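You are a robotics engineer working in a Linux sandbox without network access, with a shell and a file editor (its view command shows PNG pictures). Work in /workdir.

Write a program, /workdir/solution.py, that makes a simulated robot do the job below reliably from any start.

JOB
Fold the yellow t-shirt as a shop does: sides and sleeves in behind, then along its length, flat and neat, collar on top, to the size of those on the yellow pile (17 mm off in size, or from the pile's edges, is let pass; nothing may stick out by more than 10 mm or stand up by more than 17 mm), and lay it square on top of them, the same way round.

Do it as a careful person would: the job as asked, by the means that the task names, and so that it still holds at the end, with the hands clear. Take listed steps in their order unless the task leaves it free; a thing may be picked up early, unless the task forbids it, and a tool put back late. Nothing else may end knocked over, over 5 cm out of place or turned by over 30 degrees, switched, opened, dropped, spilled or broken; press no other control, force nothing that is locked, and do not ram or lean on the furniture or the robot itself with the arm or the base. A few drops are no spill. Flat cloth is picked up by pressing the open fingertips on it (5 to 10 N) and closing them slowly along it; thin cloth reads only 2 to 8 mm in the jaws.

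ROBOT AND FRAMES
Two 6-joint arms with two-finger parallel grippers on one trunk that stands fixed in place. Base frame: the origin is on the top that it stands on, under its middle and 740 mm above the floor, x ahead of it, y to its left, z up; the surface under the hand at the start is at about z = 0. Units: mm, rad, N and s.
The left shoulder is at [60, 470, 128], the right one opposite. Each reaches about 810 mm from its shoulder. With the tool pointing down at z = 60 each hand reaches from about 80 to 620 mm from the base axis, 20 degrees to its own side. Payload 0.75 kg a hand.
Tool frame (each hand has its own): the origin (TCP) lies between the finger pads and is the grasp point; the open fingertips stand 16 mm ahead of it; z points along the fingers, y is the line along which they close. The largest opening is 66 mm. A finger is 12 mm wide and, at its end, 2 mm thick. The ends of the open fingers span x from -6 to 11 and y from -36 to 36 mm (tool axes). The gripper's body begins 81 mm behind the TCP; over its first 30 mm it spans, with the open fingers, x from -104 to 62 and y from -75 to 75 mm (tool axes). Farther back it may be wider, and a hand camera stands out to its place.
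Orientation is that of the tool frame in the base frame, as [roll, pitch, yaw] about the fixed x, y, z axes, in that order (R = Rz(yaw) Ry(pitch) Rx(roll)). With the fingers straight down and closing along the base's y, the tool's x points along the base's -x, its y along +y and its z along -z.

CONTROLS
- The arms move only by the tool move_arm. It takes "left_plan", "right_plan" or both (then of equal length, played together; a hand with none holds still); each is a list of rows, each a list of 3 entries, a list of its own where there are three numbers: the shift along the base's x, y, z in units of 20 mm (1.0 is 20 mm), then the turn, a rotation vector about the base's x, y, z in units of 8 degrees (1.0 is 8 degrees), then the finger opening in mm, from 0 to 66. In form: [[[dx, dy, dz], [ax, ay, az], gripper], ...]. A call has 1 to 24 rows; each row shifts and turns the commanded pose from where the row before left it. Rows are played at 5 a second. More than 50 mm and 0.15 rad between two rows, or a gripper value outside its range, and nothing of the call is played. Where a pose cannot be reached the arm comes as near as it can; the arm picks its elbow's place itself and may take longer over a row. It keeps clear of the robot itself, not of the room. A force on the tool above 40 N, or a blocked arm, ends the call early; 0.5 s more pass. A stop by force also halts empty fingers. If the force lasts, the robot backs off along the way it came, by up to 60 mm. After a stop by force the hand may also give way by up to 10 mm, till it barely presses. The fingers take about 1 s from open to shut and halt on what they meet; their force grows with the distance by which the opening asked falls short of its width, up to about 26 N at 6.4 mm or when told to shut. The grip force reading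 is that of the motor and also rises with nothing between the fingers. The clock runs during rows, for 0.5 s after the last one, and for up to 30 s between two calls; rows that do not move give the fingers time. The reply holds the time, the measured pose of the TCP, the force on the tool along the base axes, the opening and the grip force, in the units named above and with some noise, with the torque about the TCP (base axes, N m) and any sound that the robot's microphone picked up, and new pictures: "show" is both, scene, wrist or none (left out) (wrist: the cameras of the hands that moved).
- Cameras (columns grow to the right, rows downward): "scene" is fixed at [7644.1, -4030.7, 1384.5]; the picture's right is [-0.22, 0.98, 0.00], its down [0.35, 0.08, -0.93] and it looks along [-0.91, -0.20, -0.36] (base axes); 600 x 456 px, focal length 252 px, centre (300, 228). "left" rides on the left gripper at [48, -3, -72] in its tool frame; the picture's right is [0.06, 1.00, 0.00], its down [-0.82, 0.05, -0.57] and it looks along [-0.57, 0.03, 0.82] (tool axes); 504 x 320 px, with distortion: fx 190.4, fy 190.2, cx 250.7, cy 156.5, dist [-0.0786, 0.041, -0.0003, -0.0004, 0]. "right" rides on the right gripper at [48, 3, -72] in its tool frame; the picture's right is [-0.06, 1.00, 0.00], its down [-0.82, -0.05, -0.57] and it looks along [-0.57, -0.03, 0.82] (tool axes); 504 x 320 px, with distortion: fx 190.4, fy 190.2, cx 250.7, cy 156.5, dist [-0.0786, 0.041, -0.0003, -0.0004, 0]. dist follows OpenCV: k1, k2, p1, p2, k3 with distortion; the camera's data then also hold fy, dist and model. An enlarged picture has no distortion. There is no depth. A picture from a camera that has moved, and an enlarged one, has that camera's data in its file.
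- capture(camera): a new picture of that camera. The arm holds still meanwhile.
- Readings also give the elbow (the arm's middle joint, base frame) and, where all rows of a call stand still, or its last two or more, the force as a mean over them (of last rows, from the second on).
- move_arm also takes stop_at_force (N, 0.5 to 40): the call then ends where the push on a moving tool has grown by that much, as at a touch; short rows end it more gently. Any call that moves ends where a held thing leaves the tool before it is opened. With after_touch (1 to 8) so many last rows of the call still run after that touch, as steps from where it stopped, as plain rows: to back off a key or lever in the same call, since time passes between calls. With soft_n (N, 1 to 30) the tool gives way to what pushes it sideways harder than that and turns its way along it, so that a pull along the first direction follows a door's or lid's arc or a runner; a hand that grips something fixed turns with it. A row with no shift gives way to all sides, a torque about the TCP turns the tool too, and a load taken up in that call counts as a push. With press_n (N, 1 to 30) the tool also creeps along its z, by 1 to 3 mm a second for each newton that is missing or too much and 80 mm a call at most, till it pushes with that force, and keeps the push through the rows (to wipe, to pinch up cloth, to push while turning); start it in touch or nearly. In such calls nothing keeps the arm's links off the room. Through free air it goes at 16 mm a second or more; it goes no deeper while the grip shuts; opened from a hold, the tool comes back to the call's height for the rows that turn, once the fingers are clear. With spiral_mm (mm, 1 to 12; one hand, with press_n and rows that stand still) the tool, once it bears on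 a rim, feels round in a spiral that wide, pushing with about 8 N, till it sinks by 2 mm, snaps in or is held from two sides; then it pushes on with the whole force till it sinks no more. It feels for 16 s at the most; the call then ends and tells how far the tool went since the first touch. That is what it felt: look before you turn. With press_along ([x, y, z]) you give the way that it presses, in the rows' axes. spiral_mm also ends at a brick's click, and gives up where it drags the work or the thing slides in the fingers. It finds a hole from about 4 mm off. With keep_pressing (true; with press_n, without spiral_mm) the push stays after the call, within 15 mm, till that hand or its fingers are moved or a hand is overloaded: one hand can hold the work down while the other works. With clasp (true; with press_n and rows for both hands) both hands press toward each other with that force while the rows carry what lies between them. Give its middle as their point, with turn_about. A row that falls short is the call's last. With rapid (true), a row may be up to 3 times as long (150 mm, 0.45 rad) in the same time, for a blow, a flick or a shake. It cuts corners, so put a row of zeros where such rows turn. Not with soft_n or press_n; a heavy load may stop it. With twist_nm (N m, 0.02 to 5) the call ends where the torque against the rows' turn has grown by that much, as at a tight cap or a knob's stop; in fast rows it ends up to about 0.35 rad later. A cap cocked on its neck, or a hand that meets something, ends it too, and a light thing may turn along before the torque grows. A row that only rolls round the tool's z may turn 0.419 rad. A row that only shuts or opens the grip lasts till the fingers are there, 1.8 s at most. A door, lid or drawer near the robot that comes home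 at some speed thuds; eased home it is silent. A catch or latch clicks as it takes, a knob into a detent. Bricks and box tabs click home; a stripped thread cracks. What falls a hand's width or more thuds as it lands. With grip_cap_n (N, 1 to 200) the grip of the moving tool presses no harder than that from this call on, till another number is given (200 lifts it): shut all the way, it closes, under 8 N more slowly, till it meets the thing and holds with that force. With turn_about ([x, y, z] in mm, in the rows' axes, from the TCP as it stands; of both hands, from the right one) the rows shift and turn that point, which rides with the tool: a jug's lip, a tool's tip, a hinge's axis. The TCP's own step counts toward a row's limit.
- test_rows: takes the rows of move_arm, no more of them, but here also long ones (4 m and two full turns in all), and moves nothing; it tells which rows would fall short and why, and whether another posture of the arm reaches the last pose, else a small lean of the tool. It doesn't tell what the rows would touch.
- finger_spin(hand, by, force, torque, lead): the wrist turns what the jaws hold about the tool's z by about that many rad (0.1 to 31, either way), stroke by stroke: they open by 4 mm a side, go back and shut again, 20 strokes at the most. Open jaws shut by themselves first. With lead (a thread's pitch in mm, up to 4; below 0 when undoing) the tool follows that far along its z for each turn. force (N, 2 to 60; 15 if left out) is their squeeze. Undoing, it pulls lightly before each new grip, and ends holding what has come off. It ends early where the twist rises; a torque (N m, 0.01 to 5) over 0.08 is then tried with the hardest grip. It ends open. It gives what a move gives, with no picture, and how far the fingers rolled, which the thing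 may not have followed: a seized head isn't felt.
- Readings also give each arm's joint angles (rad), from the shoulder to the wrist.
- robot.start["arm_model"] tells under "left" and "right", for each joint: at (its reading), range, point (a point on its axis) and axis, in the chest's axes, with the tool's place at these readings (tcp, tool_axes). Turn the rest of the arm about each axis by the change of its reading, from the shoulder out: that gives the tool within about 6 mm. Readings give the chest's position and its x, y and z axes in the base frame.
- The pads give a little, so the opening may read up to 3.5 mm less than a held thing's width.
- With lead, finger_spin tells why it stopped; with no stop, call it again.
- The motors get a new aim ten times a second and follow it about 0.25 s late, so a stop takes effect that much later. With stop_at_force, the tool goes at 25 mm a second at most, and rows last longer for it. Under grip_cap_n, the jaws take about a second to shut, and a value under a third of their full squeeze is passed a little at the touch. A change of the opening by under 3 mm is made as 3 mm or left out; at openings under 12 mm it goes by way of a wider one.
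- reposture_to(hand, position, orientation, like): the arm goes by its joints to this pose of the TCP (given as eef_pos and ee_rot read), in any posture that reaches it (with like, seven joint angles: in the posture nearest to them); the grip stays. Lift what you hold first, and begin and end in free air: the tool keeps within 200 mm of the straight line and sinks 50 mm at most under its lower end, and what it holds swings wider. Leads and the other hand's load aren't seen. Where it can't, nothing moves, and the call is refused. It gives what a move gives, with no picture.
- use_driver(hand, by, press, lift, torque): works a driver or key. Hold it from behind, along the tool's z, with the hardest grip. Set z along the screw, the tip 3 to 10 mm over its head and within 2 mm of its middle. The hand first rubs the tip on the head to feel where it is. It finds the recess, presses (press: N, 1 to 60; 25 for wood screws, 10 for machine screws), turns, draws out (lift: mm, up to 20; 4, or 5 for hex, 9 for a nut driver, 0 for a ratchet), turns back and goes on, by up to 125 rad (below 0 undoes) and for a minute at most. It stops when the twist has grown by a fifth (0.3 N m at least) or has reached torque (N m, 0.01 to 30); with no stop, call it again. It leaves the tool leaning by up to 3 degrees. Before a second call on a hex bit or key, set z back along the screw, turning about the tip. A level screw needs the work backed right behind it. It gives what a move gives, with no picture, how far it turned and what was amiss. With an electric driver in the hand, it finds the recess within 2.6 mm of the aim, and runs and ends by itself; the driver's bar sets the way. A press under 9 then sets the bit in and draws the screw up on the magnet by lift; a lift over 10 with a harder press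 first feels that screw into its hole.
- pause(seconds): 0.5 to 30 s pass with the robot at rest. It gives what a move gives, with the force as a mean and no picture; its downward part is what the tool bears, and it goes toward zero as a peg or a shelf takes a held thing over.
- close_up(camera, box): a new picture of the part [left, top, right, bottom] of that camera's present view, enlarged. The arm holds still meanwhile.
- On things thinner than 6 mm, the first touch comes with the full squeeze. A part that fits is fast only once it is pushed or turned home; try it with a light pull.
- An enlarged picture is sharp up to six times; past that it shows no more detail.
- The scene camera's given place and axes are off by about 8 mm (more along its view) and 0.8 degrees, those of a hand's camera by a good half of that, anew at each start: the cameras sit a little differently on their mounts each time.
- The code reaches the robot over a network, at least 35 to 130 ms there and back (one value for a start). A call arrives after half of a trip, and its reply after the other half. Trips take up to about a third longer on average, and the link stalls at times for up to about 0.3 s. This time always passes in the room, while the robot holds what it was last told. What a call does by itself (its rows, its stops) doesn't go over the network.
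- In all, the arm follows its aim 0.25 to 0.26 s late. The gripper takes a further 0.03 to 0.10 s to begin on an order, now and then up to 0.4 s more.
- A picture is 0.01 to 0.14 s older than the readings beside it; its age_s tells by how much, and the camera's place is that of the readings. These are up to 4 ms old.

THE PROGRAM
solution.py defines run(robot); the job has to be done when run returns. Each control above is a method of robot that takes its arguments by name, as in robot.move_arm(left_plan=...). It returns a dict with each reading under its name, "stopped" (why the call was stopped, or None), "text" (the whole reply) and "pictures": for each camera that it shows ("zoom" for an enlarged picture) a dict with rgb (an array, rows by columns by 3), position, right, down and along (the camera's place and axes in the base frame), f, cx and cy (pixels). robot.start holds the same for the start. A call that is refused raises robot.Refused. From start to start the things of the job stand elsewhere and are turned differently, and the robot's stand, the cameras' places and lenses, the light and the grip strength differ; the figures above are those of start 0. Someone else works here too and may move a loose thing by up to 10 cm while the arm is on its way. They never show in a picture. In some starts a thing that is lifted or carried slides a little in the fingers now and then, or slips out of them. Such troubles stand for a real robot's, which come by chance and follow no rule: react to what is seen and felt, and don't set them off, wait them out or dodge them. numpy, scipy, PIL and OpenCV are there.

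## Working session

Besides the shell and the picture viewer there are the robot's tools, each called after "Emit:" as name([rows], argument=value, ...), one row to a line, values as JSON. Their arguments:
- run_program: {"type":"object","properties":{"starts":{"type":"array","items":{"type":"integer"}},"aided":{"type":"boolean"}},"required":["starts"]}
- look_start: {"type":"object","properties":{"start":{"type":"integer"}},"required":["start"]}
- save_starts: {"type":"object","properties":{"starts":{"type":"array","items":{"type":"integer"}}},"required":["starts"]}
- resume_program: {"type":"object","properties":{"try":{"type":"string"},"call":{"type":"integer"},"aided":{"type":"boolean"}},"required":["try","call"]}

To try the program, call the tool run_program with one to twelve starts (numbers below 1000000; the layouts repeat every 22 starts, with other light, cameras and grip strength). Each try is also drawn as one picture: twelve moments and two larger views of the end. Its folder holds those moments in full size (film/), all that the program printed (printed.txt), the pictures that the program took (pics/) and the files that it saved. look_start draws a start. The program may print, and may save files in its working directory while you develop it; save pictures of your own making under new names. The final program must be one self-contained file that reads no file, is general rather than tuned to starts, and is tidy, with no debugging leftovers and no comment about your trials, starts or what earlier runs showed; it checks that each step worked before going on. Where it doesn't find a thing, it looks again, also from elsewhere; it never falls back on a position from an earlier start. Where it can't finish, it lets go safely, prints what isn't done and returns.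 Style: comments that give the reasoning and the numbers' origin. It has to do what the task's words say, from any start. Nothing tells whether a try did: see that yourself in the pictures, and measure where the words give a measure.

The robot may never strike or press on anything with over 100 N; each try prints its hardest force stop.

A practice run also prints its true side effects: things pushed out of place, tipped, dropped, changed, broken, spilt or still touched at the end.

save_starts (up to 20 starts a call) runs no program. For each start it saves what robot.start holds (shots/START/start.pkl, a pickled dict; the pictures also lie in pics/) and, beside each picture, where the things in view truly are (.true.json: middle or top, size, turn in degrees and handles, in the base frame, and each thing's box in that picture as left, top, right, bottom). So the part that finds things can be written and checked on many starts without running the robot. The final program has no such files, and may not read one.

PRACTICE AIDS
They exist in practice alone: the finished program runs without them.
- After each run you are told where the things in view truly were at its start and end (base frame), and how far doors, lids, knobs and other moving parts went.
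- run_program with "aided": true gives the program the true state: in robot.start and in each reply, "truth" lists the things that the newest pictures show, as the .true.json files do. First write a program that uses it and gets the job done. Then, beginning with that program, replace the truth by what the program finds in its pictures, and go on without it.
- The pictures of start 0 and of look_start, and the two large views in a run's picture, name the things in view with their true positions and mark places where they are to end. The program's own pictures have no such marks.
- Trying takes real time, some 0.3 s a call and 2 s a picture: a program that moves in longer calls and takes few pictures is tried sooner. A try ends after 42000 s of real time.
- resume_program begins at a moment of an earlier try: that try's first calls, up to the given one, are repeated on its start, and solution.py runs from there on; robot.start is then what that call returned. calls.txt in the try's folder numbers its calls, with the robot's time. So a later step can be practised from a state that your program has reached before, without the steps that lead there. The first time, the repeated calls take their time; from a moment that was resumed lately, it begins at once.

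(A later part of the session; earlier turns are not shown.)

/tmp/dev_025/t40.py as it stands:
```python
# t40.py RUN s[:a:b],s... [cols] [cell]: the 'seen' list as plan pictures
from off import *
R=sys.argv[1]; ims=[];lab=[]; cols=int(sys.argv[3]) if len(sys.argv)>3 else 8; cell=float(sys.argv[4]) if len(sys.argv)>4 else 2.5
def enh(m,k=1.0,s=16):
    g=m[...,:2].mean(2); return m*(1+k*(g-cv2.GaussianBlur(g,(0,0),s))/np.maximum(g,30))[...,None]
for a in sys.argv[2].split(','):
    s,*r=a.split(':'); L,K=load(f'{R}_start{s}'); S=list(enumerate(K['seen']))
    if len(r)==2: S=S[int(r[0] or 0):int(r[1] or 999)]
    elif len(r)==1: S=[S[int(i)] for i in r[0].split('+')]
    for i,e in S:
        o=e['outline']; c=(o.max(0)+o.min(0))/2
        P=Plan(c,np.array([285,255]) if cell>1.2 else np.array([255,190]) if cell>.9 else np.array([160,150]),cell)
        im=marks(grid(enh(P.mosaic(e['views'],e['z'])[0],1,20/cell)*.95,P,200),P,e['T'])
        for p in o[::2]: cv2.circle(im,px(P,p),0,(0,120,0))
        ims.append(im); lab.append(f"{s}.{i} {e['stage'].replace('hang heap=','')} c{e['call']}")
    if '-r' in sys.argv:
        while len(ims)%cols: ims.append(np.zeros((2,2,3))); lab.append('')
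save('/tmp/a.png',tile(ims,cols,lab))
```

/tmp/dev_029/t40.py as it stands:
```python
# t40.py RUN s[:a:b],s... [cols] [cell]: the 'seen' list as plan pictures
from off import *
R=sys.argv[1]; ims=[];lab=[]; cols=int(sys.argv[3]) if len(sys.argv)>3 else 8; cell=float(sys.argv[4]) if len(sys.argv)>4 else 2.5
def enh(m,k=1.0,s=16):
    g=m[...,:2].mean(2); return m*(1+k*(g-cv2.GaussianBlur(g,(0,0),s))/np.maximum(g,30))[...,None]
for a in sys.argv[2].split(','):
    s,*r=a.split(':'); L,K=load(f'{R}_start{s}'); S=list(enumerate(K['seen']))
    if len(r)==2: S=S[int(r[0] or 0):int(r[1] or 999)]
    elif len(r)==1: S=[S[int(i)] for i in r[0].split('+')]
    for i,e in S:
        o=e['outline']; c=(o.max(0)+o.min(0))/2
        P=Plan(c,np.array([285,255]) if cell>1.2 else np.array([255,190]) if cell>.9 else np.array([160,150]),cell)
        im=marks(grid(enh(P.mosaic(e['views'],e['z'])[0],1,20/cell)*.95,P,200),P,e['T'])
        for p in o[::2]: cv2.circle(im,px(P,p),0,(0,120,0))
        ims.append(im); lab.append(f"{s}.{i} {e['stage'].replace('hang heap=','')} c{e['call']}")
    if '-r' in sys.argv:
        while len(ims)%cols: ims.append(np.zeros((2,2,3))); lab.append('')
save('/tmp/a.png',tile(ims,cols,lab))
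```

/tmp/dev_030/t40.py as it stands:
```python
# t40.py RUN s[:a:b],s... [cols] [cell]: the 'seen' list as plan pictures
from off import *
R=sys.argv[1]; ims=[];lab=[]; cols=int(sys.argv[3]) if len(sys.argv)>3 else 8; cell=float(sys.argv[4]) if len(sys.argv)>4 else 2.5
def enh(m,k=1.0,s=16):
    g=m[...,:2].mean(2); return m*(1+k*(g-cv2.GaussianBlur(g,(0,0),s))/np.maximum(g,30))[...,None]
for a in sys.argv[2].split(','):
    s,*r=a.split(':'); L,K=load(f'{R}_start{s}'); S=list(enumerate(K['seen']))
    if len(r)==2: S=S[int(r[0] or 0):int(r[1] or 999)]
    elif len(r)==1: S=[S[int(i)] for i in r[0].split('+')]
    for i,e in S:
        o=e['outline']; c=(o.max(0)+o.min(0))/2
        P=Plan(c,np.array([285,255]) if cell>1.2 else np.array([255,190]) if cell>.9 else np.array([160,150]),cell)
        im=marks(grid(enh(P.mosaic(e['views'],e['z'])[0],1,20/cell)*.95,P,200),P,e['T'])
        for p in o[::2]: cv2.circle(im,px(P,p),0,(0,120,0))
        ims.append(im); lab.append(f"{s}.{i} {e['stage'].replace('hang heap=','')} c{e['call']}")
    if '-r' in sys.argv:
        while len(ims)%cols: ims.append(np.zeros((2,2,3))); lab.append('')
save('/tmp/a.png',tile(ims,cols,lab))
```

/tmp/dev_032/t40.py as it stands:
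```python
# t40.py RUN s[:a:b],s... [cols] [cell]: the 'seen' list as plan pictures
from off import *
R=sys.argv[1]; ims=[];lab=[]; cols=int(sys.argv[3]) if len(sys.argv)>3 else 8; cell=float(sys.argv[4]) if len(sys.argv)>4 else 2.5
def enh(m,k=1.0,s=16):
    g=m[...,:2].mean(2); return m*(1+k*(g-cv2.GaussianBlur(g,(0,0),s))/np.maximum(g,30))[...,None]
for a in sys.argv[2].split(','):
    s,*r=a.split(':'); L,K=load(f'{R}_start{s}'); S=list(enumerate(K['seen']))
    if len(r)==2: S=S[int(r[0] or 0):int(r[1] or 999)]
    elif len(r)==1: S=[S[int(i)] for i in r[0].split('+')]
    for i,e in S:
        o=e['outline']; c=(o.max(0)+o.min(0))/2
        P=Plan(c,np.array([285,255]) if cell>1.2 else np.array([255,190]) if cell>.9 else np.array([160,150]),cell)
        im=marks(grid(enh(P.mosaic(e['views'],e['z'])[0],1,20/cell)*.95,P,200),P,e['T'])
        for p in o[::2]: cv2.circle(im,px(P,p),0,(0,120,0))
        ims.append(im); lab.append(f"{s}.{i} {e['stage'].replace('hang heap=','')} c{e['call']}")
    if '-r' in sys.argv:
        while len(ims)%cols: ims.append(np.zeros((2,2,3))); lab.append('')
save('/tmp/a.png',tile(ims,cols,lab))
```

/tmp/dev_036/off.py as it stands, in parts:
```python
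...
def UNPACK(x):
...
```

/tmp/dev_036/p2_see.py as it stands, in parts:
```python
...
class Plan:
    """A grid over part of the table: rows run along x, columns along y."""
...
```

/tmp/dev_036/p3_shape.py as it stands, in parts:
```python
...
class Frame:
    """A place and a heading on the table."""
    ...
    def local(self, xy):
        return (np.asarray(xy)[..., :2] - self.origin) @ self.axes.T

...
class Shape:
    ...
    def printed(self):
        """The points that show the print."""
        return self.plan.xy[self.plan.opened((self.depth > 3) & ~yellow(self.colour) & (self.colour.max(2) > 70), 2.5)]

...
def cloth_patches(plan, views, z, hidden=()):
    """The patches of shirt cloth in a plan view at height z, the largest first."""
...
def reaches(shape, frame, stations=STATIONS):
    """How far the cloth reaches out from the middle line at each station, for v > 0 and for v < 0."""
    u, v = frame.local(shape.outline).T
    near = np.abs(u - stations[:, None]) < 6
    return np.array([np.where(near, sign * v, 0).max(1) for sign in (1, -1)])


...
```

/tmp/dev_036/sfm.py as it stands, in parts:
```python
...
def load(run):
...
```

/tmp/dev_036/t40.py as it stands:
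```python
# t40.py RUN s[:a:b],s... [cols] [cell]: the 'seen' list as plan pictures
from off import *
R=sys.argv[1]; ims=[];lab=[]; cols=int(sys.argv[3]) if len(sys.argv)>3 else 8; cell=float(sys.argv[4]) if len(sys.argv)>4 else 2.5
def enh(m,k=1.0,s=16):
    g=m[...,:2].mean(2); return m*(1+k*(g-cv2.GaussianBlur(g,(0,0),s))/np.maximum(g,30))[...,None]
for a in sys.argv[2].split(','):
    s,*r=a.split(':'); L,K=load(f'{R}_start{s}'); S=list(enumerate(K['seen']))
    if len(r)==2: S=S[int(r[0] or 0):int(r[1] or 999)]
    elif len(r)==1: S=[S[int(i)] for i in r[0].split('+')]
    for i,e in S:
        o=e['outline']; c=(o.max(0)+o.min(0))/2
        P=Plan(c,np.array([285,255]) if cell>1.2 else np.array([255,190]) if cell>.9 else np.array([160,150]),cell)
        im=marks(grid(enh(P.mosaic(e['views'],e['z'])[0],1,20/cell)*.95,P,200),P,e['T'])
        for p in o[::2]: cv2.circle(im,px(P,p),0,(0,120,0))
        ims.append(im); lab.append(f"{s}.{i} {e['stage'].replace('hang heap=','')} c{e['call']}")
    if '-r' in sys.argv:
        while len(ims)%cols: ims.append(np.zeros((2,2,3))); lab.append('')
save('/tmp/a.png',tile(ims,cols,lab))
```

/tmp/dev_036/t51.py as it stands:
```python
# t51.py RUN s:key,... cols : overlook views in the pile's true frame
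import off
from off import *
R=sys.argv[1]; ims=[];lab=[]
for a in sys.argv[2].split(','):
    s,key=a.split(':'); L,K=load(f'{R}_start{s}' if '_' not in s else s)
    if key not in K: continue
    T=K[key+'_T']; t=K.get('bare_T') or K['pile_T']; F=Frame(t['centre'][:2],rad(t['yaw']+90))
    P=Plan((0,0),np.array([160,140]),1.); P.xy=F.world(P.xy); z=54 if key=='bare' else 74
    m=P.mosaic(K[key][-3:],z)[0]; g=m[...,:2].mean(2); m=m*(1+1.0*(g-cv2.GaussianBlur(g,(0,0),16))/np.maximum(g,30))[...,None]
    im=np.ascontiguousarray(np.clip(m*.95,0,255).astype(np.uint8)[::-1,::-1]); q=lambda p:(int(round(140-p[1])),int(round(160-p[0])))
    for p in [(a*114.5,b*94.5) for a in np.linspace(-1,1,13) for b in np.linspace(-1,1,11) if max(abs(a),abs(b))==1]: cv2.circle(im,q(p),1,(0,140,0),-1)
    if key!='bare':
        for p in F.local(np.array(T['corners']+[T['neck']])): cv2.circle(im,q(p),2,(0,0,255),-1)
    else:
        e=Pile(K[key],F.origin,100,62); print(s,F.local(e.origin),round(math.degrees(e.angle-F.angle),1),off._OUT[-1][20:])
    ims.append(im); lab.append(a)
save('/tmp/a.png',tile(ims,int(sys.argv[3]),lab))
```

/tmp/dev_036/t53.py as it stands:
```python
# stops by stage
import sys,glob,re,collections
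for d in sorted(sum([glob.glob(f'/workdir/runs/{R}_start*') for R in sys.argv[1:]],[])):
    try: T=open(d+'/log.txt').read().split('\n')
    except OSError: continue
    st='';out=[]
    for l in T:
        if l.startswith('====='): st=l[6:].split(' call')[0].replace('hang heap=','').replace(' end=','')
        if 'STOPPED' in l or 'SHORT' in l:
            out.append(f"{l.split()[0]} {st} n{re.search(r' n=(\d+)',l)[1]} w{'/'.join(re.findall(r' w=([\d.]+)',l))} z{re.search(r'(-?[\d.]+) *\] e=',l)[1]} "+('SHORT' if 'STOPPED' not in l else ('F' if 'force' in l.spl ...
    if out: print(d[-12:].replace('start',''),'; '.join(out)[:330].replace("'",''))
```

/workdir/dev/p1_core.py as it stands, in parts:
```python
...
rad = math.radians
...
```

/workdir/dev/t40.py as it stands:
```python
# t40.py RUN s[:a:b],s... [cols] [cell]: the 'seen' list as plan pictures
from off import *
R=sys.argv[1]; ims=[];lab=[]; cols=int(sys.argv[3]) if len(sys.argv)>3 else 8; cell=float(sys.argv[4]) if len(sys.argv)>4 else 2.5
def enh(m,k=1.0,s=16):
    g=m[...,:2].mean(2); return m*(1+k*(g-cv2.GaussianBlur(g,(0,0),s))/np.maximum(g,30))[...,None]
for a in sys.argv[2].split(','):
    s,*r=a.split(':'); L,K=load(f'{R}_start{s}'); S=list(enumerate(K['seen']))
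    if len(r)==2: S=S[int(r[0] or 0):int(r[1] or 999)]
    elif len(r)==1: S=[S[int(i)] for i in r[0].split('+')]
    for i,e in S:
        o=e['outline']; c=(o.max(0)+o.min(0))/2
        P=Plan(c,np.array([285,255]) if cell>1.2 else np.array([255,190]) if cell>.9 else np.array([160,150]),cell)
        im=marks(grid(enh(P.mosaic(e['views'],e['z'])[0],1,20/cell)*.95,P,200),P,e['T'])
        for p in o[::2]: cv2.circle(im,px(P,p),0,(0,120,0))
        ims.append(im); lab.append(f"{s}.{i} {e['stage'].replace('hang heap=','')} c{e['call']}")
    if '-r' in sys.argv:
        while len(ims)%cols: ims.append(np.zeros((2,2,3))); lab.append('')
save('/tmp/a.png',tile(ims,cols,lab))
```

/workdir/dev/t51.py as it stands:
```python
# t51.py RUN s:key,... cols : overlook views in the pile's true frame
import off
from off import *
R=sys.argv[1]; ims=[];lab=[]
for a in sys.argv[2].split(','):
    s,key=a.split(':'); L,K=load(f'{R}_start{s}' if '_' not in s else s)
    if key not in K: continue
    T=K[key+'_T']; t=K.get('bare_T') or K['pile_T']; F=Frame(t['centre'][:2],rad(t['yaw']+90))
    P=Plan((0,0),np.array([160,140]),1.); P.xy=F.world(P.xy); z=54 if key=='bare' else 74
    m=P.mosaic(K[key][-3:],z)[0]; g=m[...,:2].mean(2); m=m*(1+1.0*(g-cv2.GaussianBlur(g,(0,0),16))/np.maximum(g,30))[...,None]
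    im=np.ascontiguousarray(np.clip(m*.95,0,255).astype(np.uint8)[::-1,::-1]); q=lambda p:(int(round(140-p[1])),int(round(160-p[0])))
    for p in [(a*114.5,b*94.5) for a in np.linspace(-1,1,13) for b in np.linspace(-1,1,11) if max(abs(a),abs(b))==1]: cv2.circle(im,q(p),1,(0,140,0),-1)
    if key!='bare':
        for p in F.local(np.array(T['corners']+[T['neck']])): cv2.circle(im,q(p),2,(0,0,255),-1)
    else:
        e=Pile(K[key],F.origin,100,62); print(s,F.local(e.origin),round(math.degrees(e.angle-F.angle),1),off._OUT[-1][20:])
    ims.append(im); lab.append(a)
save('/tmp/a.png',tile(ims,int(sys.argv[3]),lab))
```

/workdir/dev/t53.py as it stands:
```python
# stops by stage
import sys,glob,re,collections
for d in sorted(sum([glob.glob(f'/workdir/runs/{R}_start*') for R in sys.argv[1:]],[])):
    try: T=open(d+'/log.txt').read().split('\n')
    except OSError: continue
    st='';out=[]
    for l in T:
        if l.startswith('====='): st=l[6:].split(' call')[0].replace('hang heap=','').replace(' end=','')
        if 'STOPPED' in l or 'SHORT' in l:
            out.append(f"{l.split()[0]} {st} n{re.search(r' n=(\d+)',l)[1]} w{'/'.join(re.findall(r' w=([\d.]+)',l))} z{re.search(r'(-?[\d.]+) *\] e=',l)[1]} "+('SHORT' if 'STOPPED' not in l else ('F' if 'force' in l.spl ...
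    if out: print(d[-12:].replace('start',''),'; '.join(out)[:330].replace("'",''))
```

```bash
cd /workdir/dev && python3 t48.py 037 | cut -c1-200 | grep -v "^ shi$"; python3 t53.py 037 | cut -c1-260
```

```text
== 352 L0 -10 hhhhssslsp
 len e-1 e-2 L3.9 e3 e-6 R5 [3.6, 4.8] 226 [236 187 ] [2 3 ] [178 180 179 180 179 ]
 sta e1 e0 L6.4 e10 e1 R7.8 [6.2, 7.3]
 laid  top 35 [[-96 94] [-106 -83] [111 84] [102 -94]] n [114.  -6.]
 lies [-110.  110.] [92 87 88 93] [85 90 94 97] [-6. -1.] [ 2. -4.]
 laid  top 29 [[-99 94] [-108 -83] [105 89] [101 -96]] n [113.  -7.]
 lies [-112.  110.] [92 89 90 91] [ 86  91  95 100] [-9. -3.] [ 2. -6.]
== 357 L5 5 hhhsssmlsp
 len e4 e0 L3.4 e2 e-3 R4.9 [3.4, 4.6] 212 [222 197 ] [5 6 ] [166 183 186 190 198 ]
 sta e0 e0 L7.6 e1 e1 R8 [6.8, 7.6]
 laid  top 38 [[-90 92] [-96 -92] [117 77] [101 -82]] n [112.  14.]
 lies [-107.  110.] [96 94 92 84] [92 90 95 96] [-10.   9.] [ 3. -5.]
 laid  top 30 [[-91 93] [-96 -96] [118 79] [107 -82]] n [115.  15.]
 lies [-106.  113.] [96 93 91 84] [99 94 96 95] [-9.  8.] [ 0. -5.]
== 358 L6 18 hhsssmmmlsssspp
 len e5 e-2 L3 e1 e-1 R5.3 [2.7, 4.9] 226 [236 192 ] [6 5 ] [168 181 180 184 191 ]
 sta e1 e1 L7.2 e4 e0 R7.6 [6.5, 7.2]
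 laid  top 37 [[-97 95] [-107 -83] [116 73] [104 -84]] n [116.  -3.]
 lies [-111.  116.] [95 93 90 85] [ 91  95 104 104] [1. 1.] [  4. -16.]
 lies tug right [52. 79.] [-9. 13.] 0.6 R4.6
 lies tug right [26. 79.] [-9. 13.] 0.7 R6.8
 laid  top 53 [[-93 104] [-104 -82] [97 94] [107 -71]] n [112.  18.]
 lies [-111.  115.] [106 100 100 103] [ 90  96 105 104] [-0. 11.] [ 9. -6.]
 lies tug right [-62. -90.] [ 2. -7.] 2.1 R4.9
 laid  top 48 [[-94 105] [-100 -90] [98 92] [105 -73]] n [112.  16.]
 lies [-111.  113.] [ 96  95  98 101] [ 98 101 107 106] [-2.  8.] [-1. -5.]
 laid  top 35 [[-96 104] [-102 -90] [102 90] [114 -66]] n [115.  14.]
 lies [-113.  114.] [94 93 96 97] [ 98 103 109 104] [-1.  5.] [-2. -7.]
 laid  top 35 [[-96 104] [-102 -90] [102 90] [114 -66]] n [115.  14.]
 lies [-113.  114.] [95 93 96 97] [ 98 103 108 104] [-1.  6.] [-2. -6.]
 laid  top 33 [[-97 104] [-103 -91] [104 90] [114 -68]] n [116.  13.]
 lies [-113.  114.] [95 92 95 96] [ 99 104 109 104] [-1.  4.] [-3. -7.]
== 359 L7 -10 hhsssmlsp
 len e0 e-2 L6.5 e-4 e-5 R6.5 [4.2, 3.4] 222 [232 191 ] [3 4 ] [185 184 182 182 174 ]
 sta e0 e0 L6.8 e9 e3 R7.2 [6.5, 6.8]
 laid  top 34 [[-95 91] [-111 -80] [117 76] [100 -96]] n [112.  13.]
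 lies [-114.  114.] [88 89 93 93] [ 89  91  95 101] [-4.  8.] [-1. -3.]
 laid  top 29 [[-106 83] [-113 -81] [116 76] [99 -98]] n [114.  10.]
 lies [-119.  111.] [87 88 92 93] [ 87  91  96 101] [-7.  5.] [ 0. -4.]
== 361 L9 5 hhssslsp
 len e1 e-2 L5.3 e-6 e-7 R5.6 [3.6, 5] 217 [227 188 ] [1 2 ] [176 181 181 182 183 ]
 sta e4 e-1 L7 e1 e1 R6.7 [6.7, 6.4]
 laid  top 36 [[-104 91] [-116 -84] [102 71] [98 -86]] n [98.  2.]
 lies [-116.  107.] [97 93 94 91] [90 90 96 98] [-17.   3.] [ 3. -4.]
 laid  top 31 [[-105 91] [-116 -84] [101 72] [99 -89]] n [103.  -0.]
 lies [-120.  103.] [93 91 89 87] [ 91  94 100 102] [-19.  -2.] [  1. -12.]
== 364 L12 -10 hhhsssmmmmmmluhhhhhhh
 len e0 e0 L5.4 e2 e0 R6.8 [5.1, 5.8] 208 [218 196 ] [16 2 ] [192 190 185 178 ]
 TROUBLE the shirt has folded up untidily or to the wrong size, 218 by 196 mm L6.5 R5.8 R2.4 R2.7 L4.1 R3.7 R2.4
 CRASH Traceback (most recent call last):
== 365 L13 18 hhsssmmmmlsp
 len e4 e-11 L2.3 e0 e7 R4.9 [2.3, 4.6] 227 [237 194 ] [3 3 ] [157 181 183 189 190 ]
 sta e4 e3 L7.2 e4 e0 R7.5 [7, 7.5]
 laid  top 36 [[-114 88] [-102 -91] [103 89] [104 -83]] n [110.  17.]
 lies [-118.  111.] [ 97 100 103  97] [ 91 102 104 106] [-4.  8.] [ 2. -3.]
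 laid  top 29 [[-118 87] [-104 -92] [103 90] [105 -84]] n [111.  16.]
 lies [-118.  113.] [ 94  99 101  94] [ 92 105 105 105] [-4.  6.] [ 0. -4.]
== 366 L14 -10 hhsssmllsp
 len e5 e1 L3.2 e1 e-6 R2
 len e5 e0 L4 e2 e-8 R6.8 [4, 3.2] 222 [232 190 ] [3 2 ] [186 181 181 182 182 ]
 sta e2 e1 L8.4 e11 e1 R8.4 [7.2, 8]
 laid  top 34 [[-92 95] [-91 -98] [106 100] [105 -84]] n [114.  12.]
 lies [-112.  111.] [99 94 94 96] [99 96 88 88] [-4.  4.] [-2.  4.]
 laid  top 32 [[-95 93] [-92 -98] [105 101] [106 -86]] n [114.  12.]
 lies [-115.  109.] [96 95 95 95] [100  95  89  88] [-6.  3.] [-2.  5.]
== 368 L16 5 hhsssmmmmmmluuhfhhhhhh
 len e21 e-7 L2.7 e1 e-4 R5.7 [2.7, 3] 226 [236 205 ] [2 7 ] [170 185 194 199 201 ]
 TROUBLE the shirt has folded up untidily or to the wrong size, 236 by 205 mm L0.3 L4.8 R0 L3 R7.2 R6 R3 R4.5 R6
 CRASH Traceback (most recent call last):
== 369 L17 18 400 fhuhhhhhhhh
 TROUBLE the arms have no clear way
 CRASH Traceback (most recent call last):
== 370 L18 5 hhhhhsssmmlssp
 len e3 e1 L3.7 e-4 e-1 R3.8 [3.7, 3.7] 215 [225 185 ] [1 2 ] [171 172 180 177 180 ]
 sta e3 e0 L7 e7 e-3 R6.4 [6.5, 6.4]
 laid  top 33 [[-101 87] [-104 -82] [107 79] [102 -90]] n [112.  -2.]
 lies [-112.  111.] [90 87 86 85] [92 96 99 98] [-13.  -0.] [ -2. -11.]
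 lies tug right [52. 82.] [-5.  9.] 0.1 R6.2
 laid  top 36 [[-102 90] [-104 -82] [98 88] [106 -81]] n [109.   8.]
 lies [-112.  109.] [93 91 91 92] [91 95 99 95] [-14.   3.] [-0. -5.]
 laid  top 30 [[-105 89] [-105 -82] [99 88] [104 -82]] n [110.   8.]
 lies [-114.  109.] [92 91 93 94] [90 94 97 95] [-17.   4.] [ 0. -3.]
== 372 L20 18 hhsssssssmmmmmmlsppuhhh
 len e9 e0 L5.3 e-2 e1 R5.3 [2.8, 3.4] 220 [230 204 ] [9 2 ] [163 191 195 197 201 ]
 sta e2 e1 L7.8 e15 e0 R7.8 [6.8, 7.4]
 laid  top 34 [[-98 100] [-105 -95] [115 77] [85 -97]] n [101.  25.]
 lies [-109.  110.] [107 101 103  99] [108 113 120 108] [-5. 23.] [-3. -8.]
 laid  top 33 [[-99 97] [-107 -96] [114 76] [85 -98]] n [103.  23.]
 lies [-112.  108.] [107 102 104 101] [107 114 119 107] [-8. 20.] [-4. -7.]
 laid  top 33 [[-99 97] [-107 -96] [114 76] [85 -98]] n [103.  23.]
 lies [-112.  108.] [108 103 105 101] [106 112 118 106] [-8. 20.] [-3. -6.]
 laid  top 34 [[-99 96] [-107 -96] [92 97] [85 -98]] n [103.  20.]
 lies [-112.  107.] [107 101 104 102] [107 114 120 107] [-8. 17.] [-4. -6.]
 TROUBLE the folded shirt lies 25 mm from an edge of the pile R3.1 R6.2 R1.6
 CRASH Traceback (most recent call last):
037_361 #77 True-1 n11 w7.0/7.0 z5.3 slip[10]
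037_365 #393 stack n6 w6.7/7.5 z276.6 SHORT; #394 stack n3 w6.7/7.5 z273.8 SHORT; #395 stack n2 w6.7/7.5 z270.2 SHORT; #396 stack n1 w6.7/7.5 z265.6 SHORT; #398 stack n17 w6.7/7.5 z267.4 SHORT; #399 stack n17 w6.7/7.2 z200.9 F[3]
037_369 #95 fetch n4 w3.0 z29.3 SHORT; #96 fetch n3 w3.0 z28.8 SHORT; #97 fetch n2 w3.0 z28.8 SHORT; #98 fetch n1 w3.0 z28.8 SHORT; #216 False1 n2 w0.0/3.7 z43.4 slip[2]; #350 False1 n2 w0.0/2.2 z43.8 slip[2]
037_372 #155 side n10 w35.3 z33.4 F[4]; #184 side n10 w32.9 z31.7 F[5]
```

```bash
cd /workdir/dev && python3 t51.py 037 352:final,357:final,358:final,359:final,361:final,365:lie0,365:final,366:final,370:final,372:lie0,372:lie2,372:final 4
```

```text
(no output)
```

View /tmp/a.png

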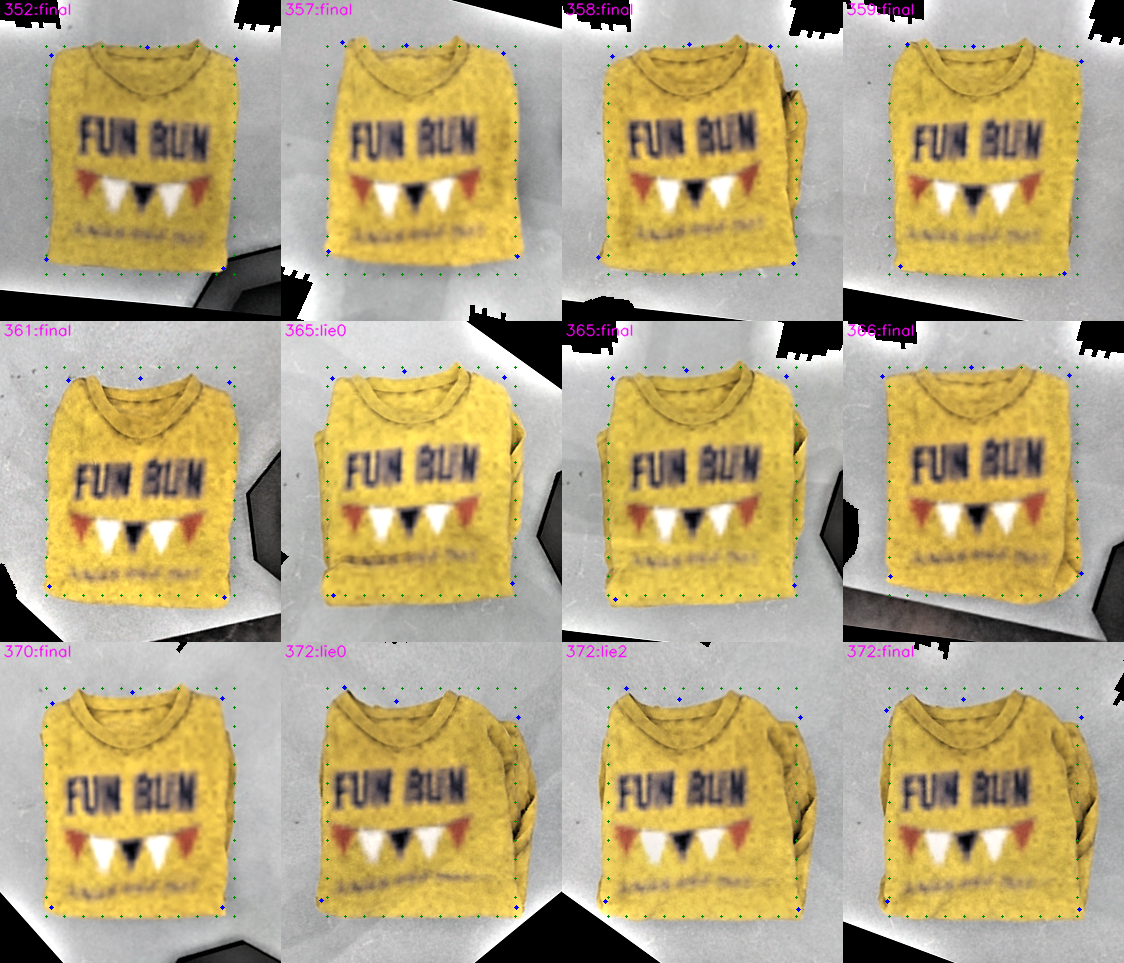

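```bash
cd /workdir/dev && for s in 358 365 372 364 368; do echo "== $s $(grep ^seen ../runs/037_start$s/log.txt | awk '{printf "%s%s ", $2, substr($3,1,2)}')"; grep -E "^room \[ *[0-9]+ +[0-9]|smooth (l|r)|  turn" ../runs/037_start$s/log.txt | sed 's/np.int64//g' | tr -s ' ' | cut -c1-130; done; grep -E "^#(15[3-6]|18[2-5]) " ../runs/037_start372/log.txt | cut -c1-260
```

```text
== 358 0st 1ha 2ha 3si 4si 5si 6sm 7sm 8sm 9le 
 turn [('left', -1, 137, 143, 25)]
 turn [('left', 1, 123, 218, -50), ('right', -1, 419, 105, 61)]
 turn [('left', 1, 429, 114, 52)]
room [79 79 82 83 87 91 95 98 98 98 93 88 82] [ 90 90 93 88 91 95 98 102 104 105 104 99 95] [10. 12.]
 smooth right -1 310.0 105 26
room [79 79 83 84 88 92 96 99 99 99 94 90 84] [ 83 84 91 87 89 92 95 98 101 102 106 104 97] [11. 14.]
 smooth right -1 340.0 105 29
room [ 79 80 83 84 88 92 96 100 101 100 96 91 86] [82 83 91 85 87 88 89 89 87 85 85 83 77] [6. 3.]
 smooth left 1 285.0 100 16
room [80 80 83 84 87 89 92 97 97 96 93 87 81] [81 85 91 86 87 88 89 89 87 84 85 83 77] [3. 2.]
== 365 0st 1ha 2ha 3si 4si 5si 6sm 7sm 8sm 9sm 10le 
 turn [('left', -1, 144, 171, -3)]
 turn [('left', 1, 148, 167, 1), ('right', -1, 401, 110, 56)]
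 turn [('left', 1, 427, 108, 58)]
room [71 74 75 79 82 85 89 93 96 97 95 91 95] [ 81 86 85 87 90 93 97 98 101 99 95 92 87] [7. 9.]
 smooth right -1 311.25 98 20
room [71 75 76 79 82 86 90 95 96 99 98 95 98] [79 86 85 87 89 91 94 94 93 95 92 92 88] [7. 7.]
 smooth left 1 357.85714285714283 97 18
room [71 75 76 79 82 85 89 92 94 95 94 88 93] [79 86 85 87 90 93 97 97 98 99 96 96 92] [7. 7.]
 smooth right -1 333.75 97 19
room [71 75 76 79 82 85 89 93 94 96 95 89 95] [79 86 85 87 90 92 95 95 92 93 90 88 85] [5. 4.]
 smooth left 1 320.0 95 16
room [71 75 76 79 81 84 87 90 91 92 91 84 88] [79 86 85 88 90 93 96 96 94 95 92 90 85] [3. 4.]
== 372 0st 1ha 2ha 3si 4si 5si 6si 7si 8si 9si 10sm 11sm 12sm 13sm 14sm 15sm 16le 17un 18ha 19ha 
 turn [('left', -1, 135, 194, -26)]
 turn [('left', 1, 145, 194, -26)]
 turn [('left', -1, 409, 114, 52)]
 turn [('left', 1, 396, 124, 42)]
room [68 75 78 79 83 87 90 92 94 95 96 97 96] [ 83 82 86 90 93 98 101 102 101 101 97 91 86] [8. 9.]
 smooth right -1 303.8888888888889 100 21
room [69 74 77 79 82 87 90 92 94 94 96 97 97] [ 87 102 99 98 96 101 103 103 103 103 99 103 104] [11. 16.]
 smooth right -1 380.0 102 28
room [69 75 77 79 82 87 90 92 94 95 96 97 97] [ 87 102 101 98 96 101 101 101 99 98 90 94 95] [ 8. 13.]
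 smooth right -1 380.0 94 21
room [69 75 77 79 82 87 90 92 94 95 96 97 97] [ 88 102 101 98 96 101 101 100 98 95 88 92 92] [ 7. 10.]
 smooth left -1 380.0 91 17
room [69 75 77 79 82 87 90 92 94 95 96 97 97] [ 88 102 100 99 93 97 97 95 89 86 79 71 74] [2. 8.]
 smooth right -1 80.0 101 17
room [69 75 77 79 82 87 90 93 94 95 96 97 97] [79 96 95 93 92 96 96 95 89 86 79 71 74] [2. 6.]
 smooth left -1 80.0 95 12
== 364 0st 1ha 2ha 3ha 4si 5si 6si 7sm 8sm 9sm 10sm 11sm 12sm 13le 14le 15un 16ha 17ha 18ha 19ha 20ha 21ha 
 turn [('left', -1, 124, 198, -30)]
 turn [('left', 1, 129, 212, -44), ('right', -1, 371, 131, 35)]
 turn [('left', 1, 389, 105, 61)]
room [ 89 88 85 83 82 81 80 79 78 93 107 111 112] [95 91 88 86 84 82 83 84 83 84 84 84 77] [14. 7.]
 smooth left 1 365.0 110 28
room [ 90 89 86 84 82 80 79 77 74 82 99 104 105] [90 84 84 82 81 81 83 83 84 84 84 85 86] [13. 6.]
 smooth left 1 375.0 99 17
room [ 90 89 86 84 82 81 79 77 74 80 94 103 107] [90 84 84 82 80 81 82 83 84 84 84 85 87] [13. 6.]
 smooth left 1 380.0 99 17
room [ 90 89 86 84 82 81 79 77 74 76 91 101 95] [90 84 84 82 81 81 83 83 84 86 85 86 86] [13. 5.]
 smooth left 1 375.0 95 13
room [ 89 89 86 83 81 81 79 77 74 77 92 101 101] [90 84 84 82 81 81 83 83 84 84 84 86 86] [14. 6.]
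 smooth left 1 380.0 97 15
room [90 89 86 84 82 81 79 77 74 76 88 98 98] [90 84 84 82 81 81 83 83 84 84 84 85 86] [14. 6.]
 smooth left 1 380.0 94 13
== 368 0st 1ha 2ha 3si 4si 5si 6sm 7sm 8sm 9sm 10sm 11sm 12le 13le 14un 15un 16ha 17fe 18ha 19ha 20ha 21ha 22ha 
 turn [('left', -1, 140, 183, -15)]
 turn [('left', 1, 133, 190, -22), ('right', -1, 400, 121, 45)]
 turn [('left', 1, 402, 142, 24)]
room [ 83 90 98 100 102 104 103 100 98 96 93 90 89] [91 92 90 90 90 93 95 97 97 97 96 94 85] [10. 7.]
 smooth left 1 380.0 87 10
room [ 87 90 100 101 103 105 105 103 98 96 91 87 86] [90 92 92 91 91 95 97 99 98 97 95 92 87] [10. 9.]
 smooth left 1 120.0 101 23
room [ 81 88 94 97 99 103 103 102 98 96 92 87 86] [90 92 92 92 92 96 98 99 99 98 95 92 87] [9. 8.]
 smooth left 1 185.0 102 21
room [ 81 87 91 93 95 99 103 102 98 96 92 88 87] [ 91 92 93 92 92 96 97 100 99 98 96 93 88] [10. 8.]
 smooth left 1 225.0 102 22
room [81 87 91 92 90 91 94 93 92 94 91 90 85] [ 90 92 93 92 92 96 97 100 99 98 96 93 88] [7. 6.]
 smooth left 1 350.0 89 12
room [81 87 91 91 90 91 94 93 90 92 88 85 87] [ 90 92 93 93 93 96 98 100 99 99 96 93 88] [6. 6.]
 smooth right -1 280.0 100 17
#154 t=149.6 wall=840  |l n=5 [231.6  29.2  40.4] e=[ 2. -0.  5.] w=34.7 Fz=12.9
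#155 t=151.0 wall=844  |l n=10 [233.5  27.   33.4] e=[ -0. -20.  40.] w=35.3 Fz=-0.6 STOPPED stopped in row 4 (left hand): the force on the tool passed its limit a
#156 t=151.8 wall=847  |l n=1 [234.2  27.6  33.6] e=[1. 1. 0.] w=0.0 Fz=-5.3
#183 t=171.3 wall=880  |l n=5 [230.   28.2  38.8] e=[ 1. -1.  4.] w=34.4 Fz=8.0
#184 t=172.8 wall=885  |l n=10 [231.2  26.5  31.7] e=[ -1. -20.  38.] w=32.9 Fz=-3.4 STOPPED stopped in row 5 (left hand): the force on the tool passed its limit a
#185 t=173.6 wall=887  |l n=1 [231.3  26.7  33. ] e=[0. 0. 1.] w=0.0 Fz=-6.3
```

```bash
cd /workdir/dev && python3 t40.py 037 372:2+3+4+9+10+16,364:3+5+6+7+12+14,368:2+4+5+8+11+13,358:2+4+5+8+9,365:5 6 2.0; sed -n '/^#150 /,/^#158 /p' ../runs/037_start372/log.txt | cut -c1-200; python3 - <<'E'
import pickle
L=pickle.load(open('/workdir/runs/037_start372/log.pkl','rb'))[0]
for i in (155,184): print(L[i-1][2]['stopped'],{k:v for k,v in L[i-1][2].items() if k.startswith('left') and 'joint' not in k},[ (t['centre'],t['yaw']) for t in L[i+8][2].get('truth',[]) if t['name'].startswith('folded y')])
L=pickle.load(open('/workdir/runs/037_start365/log.pkl','rb'))[0]
for i in (393,394,398,399): print(L[i-1][2]['stopped'],[v for k,v in L[i-1][2].items() if 'reach' in k or 'left_joint' in k])
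E
```

```text
stopped in row 4 (left hand): the force on the tool passed its limit at 52 N (the readings are from after the stop); the commanded pose is now the measured one {'left_eef_pos': [236.7, 23.5, 48.0], 'left_ee_rot': [3.065, 0.044, 2.707], 'left_wrist_force': [-2.7, 12.6, -0.6], 'left_wrist_torque': [-0.3, -0.06, -0.01], 'left_width': 35.3, 'left_grasp_force': 0.1, 'left_elbow': [129.1, 276.9, 355.0]} [([253.0, -116.0, 52.0], -123.0), ([249.0, -110.0, 31.0], -122.0), ([251.0, -118.0, 10.0], -125.0)]
stopped in row 5 (left hand): the force on the tool passed its limit at 47 N (the readings are from after the stop); the commanded pose is now the measured one {'left_eef_pos': [234.6, 23.1, 48.7], 'left_ee_rot': [3.069, 0.035, 2.71], 'left_wrist_force': [-4.1, 9.9, -3.4], 'left_wrist_torque': [-0.26, -0.14, 0.02], 'left_width': 32.9, 'left_grasp_force': 0.0, 'left_elbow': [129.0, 276.8, 355.0]} [([253.0, -117.0, 52.0], -122.0), ([249.0, -110.0, 31.0], -122.0), ([251.0, -118.0, 10.0], -125.0)]
None [[1.162, 1.007, 0.0, 0.525, 2.395, 0.173, -2.998], 'row 3 (row 3: joint 6 at its end (1 is at the shoulder); short by 4.0 mm and 0.087 rad)']
None [[1.164, 1.018, 0.0, 0.513, 2.386, 0.173, -2.997], 'row 1 (row 1: joint 6 at its end (1 is at the shoulder); short by 8.0 mm and 0.14 rad)']
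None [[1.169, 1.054, 0.0, 0.463, 2.381, 0.154, -2.995], 'row 1 (row 1: joint 6 at its end (1 is at the shoulder); short by 27.0 mm and 0.087 rad)']
stopped in row 3 (left hand): the force on the tool passed its limit at 40 N (the readings are from after the stop); the commanded pose is now the measured one [[1.169, 1.023, 0.0, 0.609, 1.74, 0.134, -2.405]]
```

View /tmp/a.png

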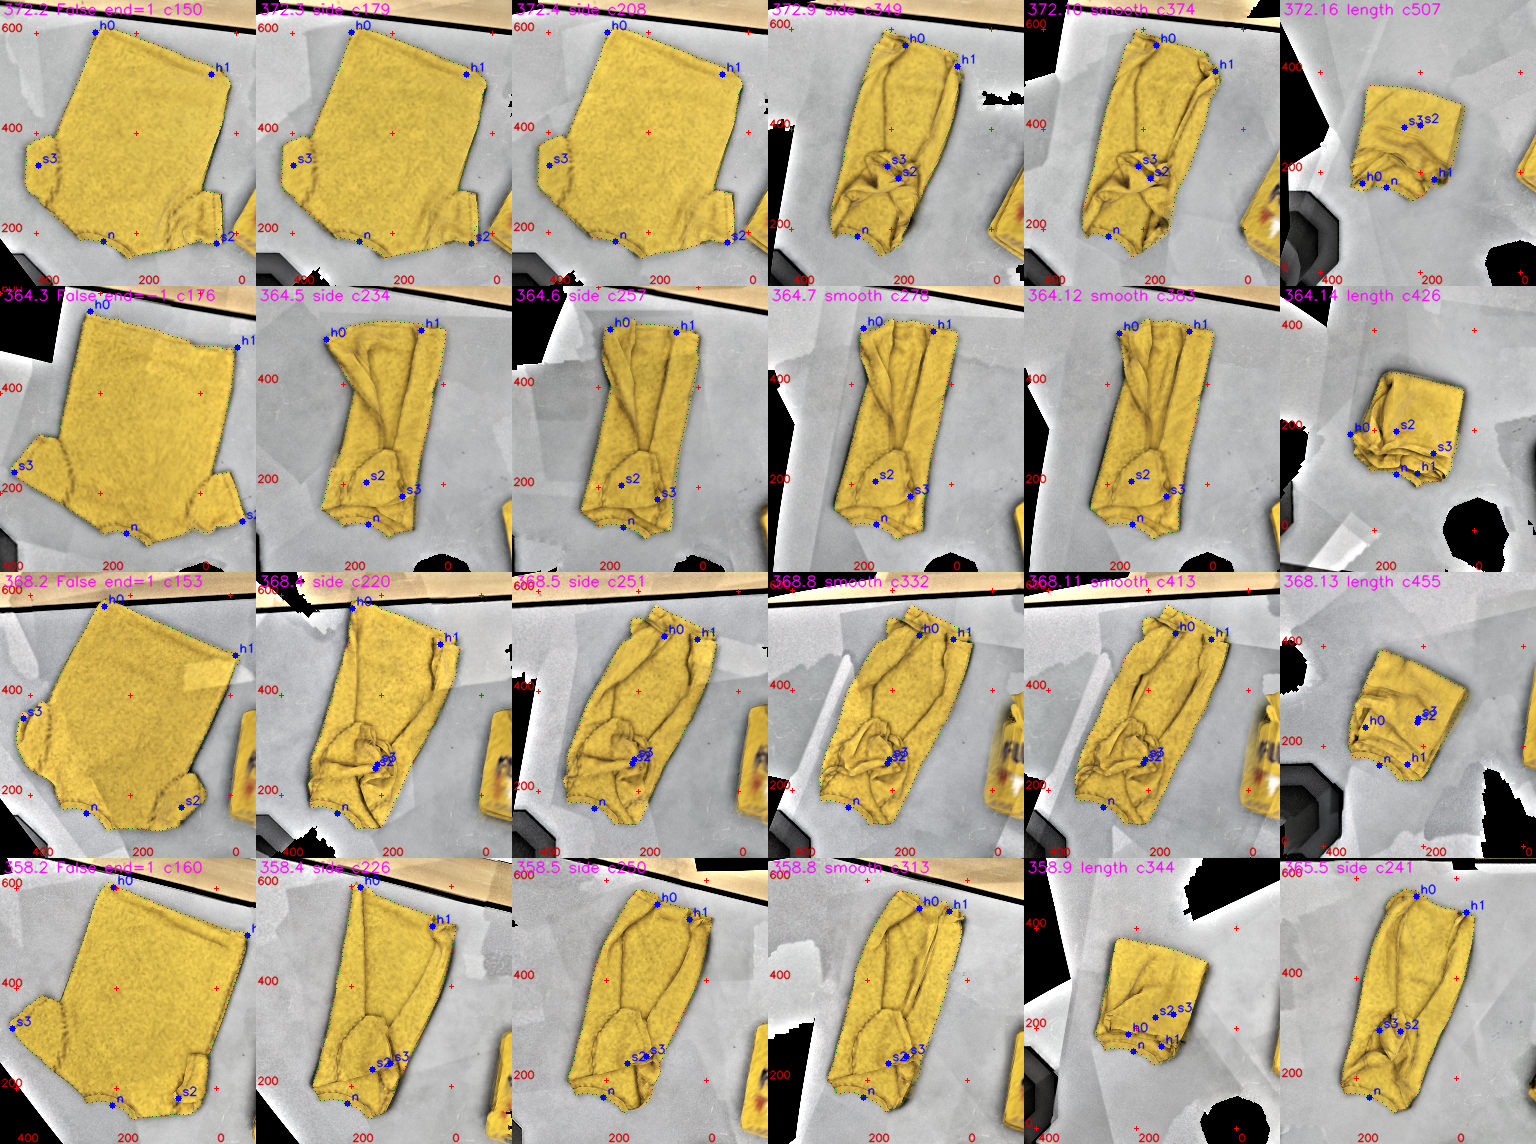

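```bash
cd /workdir/dev && cat > t57.py <<'E'
# t57.py RUN...: final outline in the true pile frame
from off import *
import off
for d in sorted(sum([glob.glob(f'/workdir/runs/{r}_start*') for r in sys.argv[1:]],[])):
    if not os.path.exists(d+'/log.pkl'): continue
    K=pickle.load(open(d+'/log.pkl','rb'))[1]
    if 'final' not in K: continue
    t=K.get('pile_T') or K['bare_T']; F=Frame(t['centre'][:2],rad(t['yaw']+90)); vs=UNPACK(K['final'])
    sh=cloth_patches(Plan(F.origin,190,1.5),vs,72)[0]; l=F.local(sh.outline); lo,hi=l.min(0),l.max(0)
    ink=F.local(sh.printed()).mean(0)
    st=np.arange(lo[0]+25,ink[0]+92,3.); r=reaches(sh,F,st)
    step=np.abs(r[:,5:]-r[:,:-5]).max(1)
    print(d[-12:].replace('start',''),'u',lo[0].round(),hi[0].round(),'v',lo[1].round(),hi[1].round(),'size',(hi-lo).round(),'sum',r.sum(0).max().round(),'step',step.round(),'over median',(r.max(1)-np.median(r,1)).round(),'ink',ink.round(),'top',K['final_T']['top_z']-62)
E
python3 t57.py 036 037
```

```text
036_331 u -125.0 115.0 v -104.0 100.0 size [239. 203.] sum 203.0 step [3. 4.] over median [5. 3.] ink [-17.   7.] top 32.0
036_332 u -121.0 119.0 v -107.0 102.0 size [241. 209.] sum 209.0 step [2. 4.] over median [3. 8.] ink [-4.  0.] top 37.0
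036_333 u -123.0 119.0 v -100.0 91.0 size [242. 191.] sum 191.0 step [3. 4.] over median [4. 5.] ink [-7. -3.] top 33.0
036_334 u -119.0 117.0 v -105.0 104.0 size [236. 210.] sum 210.0 step [18.  4.] over median [10.  4.] ink [-7. -8.] top 29.0
036_338 u -116.0 117.0 v -89.0 105.0 size [233. 195.] sum 194.0 step [3. 2.] over median [1. 2.] ink [-3.  8.] top 31.0
036_340 u -111.0 121.0 v -103.0 95.0 size [231. 198.] sum 198.0 step [2. 4.] over median [3. 7.] ink [  1. -13.] top 31.0
036_341 u -120.0 114.0 v -100.0 102.0 size [235. 202.] sum 201.0 step [4. 2.] over median [7. 4.] ink [-16.   1.] top 32.0
036_342 u -120.0 127.0 v -90.0 102.0 size [247. 192.] sum 189.0 step [3. 3.] over median [4. 2.] ink [ 3. 10.] top 31.0
036_345 u -122.0 116.0 v -99.0 105.0 size [238. 204.] sum 201.0 step [5. 2.] over median [3. 2.] ink [-8.  7.] top 35.0
036_346 u -113.0 122.0 v -95.0 106.0 size [236. 201.] sum 199.0 step [4. 2.] over median [12.  3.] ink [-2. 10.] top 32.0
036_349 u -112.0 120.0 v -96.0 105.0 size [232. 202.] sum 200.0 step [4. 4.] over median [6. 6.] ink [ 1. 12.] top 32.0
036_351 u -119.0 123.0 v -92.0 99.0 size [242. 191.] sum 191.0 step [3. 3.] over median [2. 3.] ink [7. 3.] top 34.0
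037_352 u -113.0 119.0 v -99.0 93.0 size [232. 192.] sum 191.0 step [3. 3.] over median [2. 5.] ink [-5. -3.] top 29.0
037_357 u -106.0 124.0 v -102.0 97.0 size [230. 199.] sum 198.0 step [3. 3.] over median [4. 5.] ink [-5.  6.] top 30.0
037_358 u -115.0 124.0 v -105.0 102.0 size [239. 206.] sum 205.0 step [ 4. 20.] over median [3. 6.] ink [1. 8.] top 33.0
037_359 u -118.0 121.0 v -100.0 95.0 size [239. 195.] sum 194.0 step [2. 3.] over median [4. 6.] ink [-3.  6.] top 29.0
037_361 u -128.0 105.0 v -99.0 97.0 size [233. 195.] sum 192.0 step [4. 4.] over median [4. 5.] ink [-22.   1.] top 31.0
037_365 u -126.0 121.0 v -105.0 106.0 size [247. 211.] sum 211.0 step [13.  8.] over median [6. 3.] ink [-7.  7.] top 29.0
037_366 u -123.0 114.0 v -98.0 98.0 size [237. 196.] sum 196.0 step [1. 4.] over median [1. 6.] ink [-6.  4.] top 32.0
037_370 u -116.0 118.0 v -95.0 99.0 size [234. 195.] sum 193.0 step [2. 5.] over median [4. 4.] ink [-17.   8.] top 30.0
037_372 u -120.0 110.0 v -115.0 105.0 size [230. 220.] sum 218.0 step [6. 8.] over median [5. 5.] ink [-13.  17.] top 34.0
```

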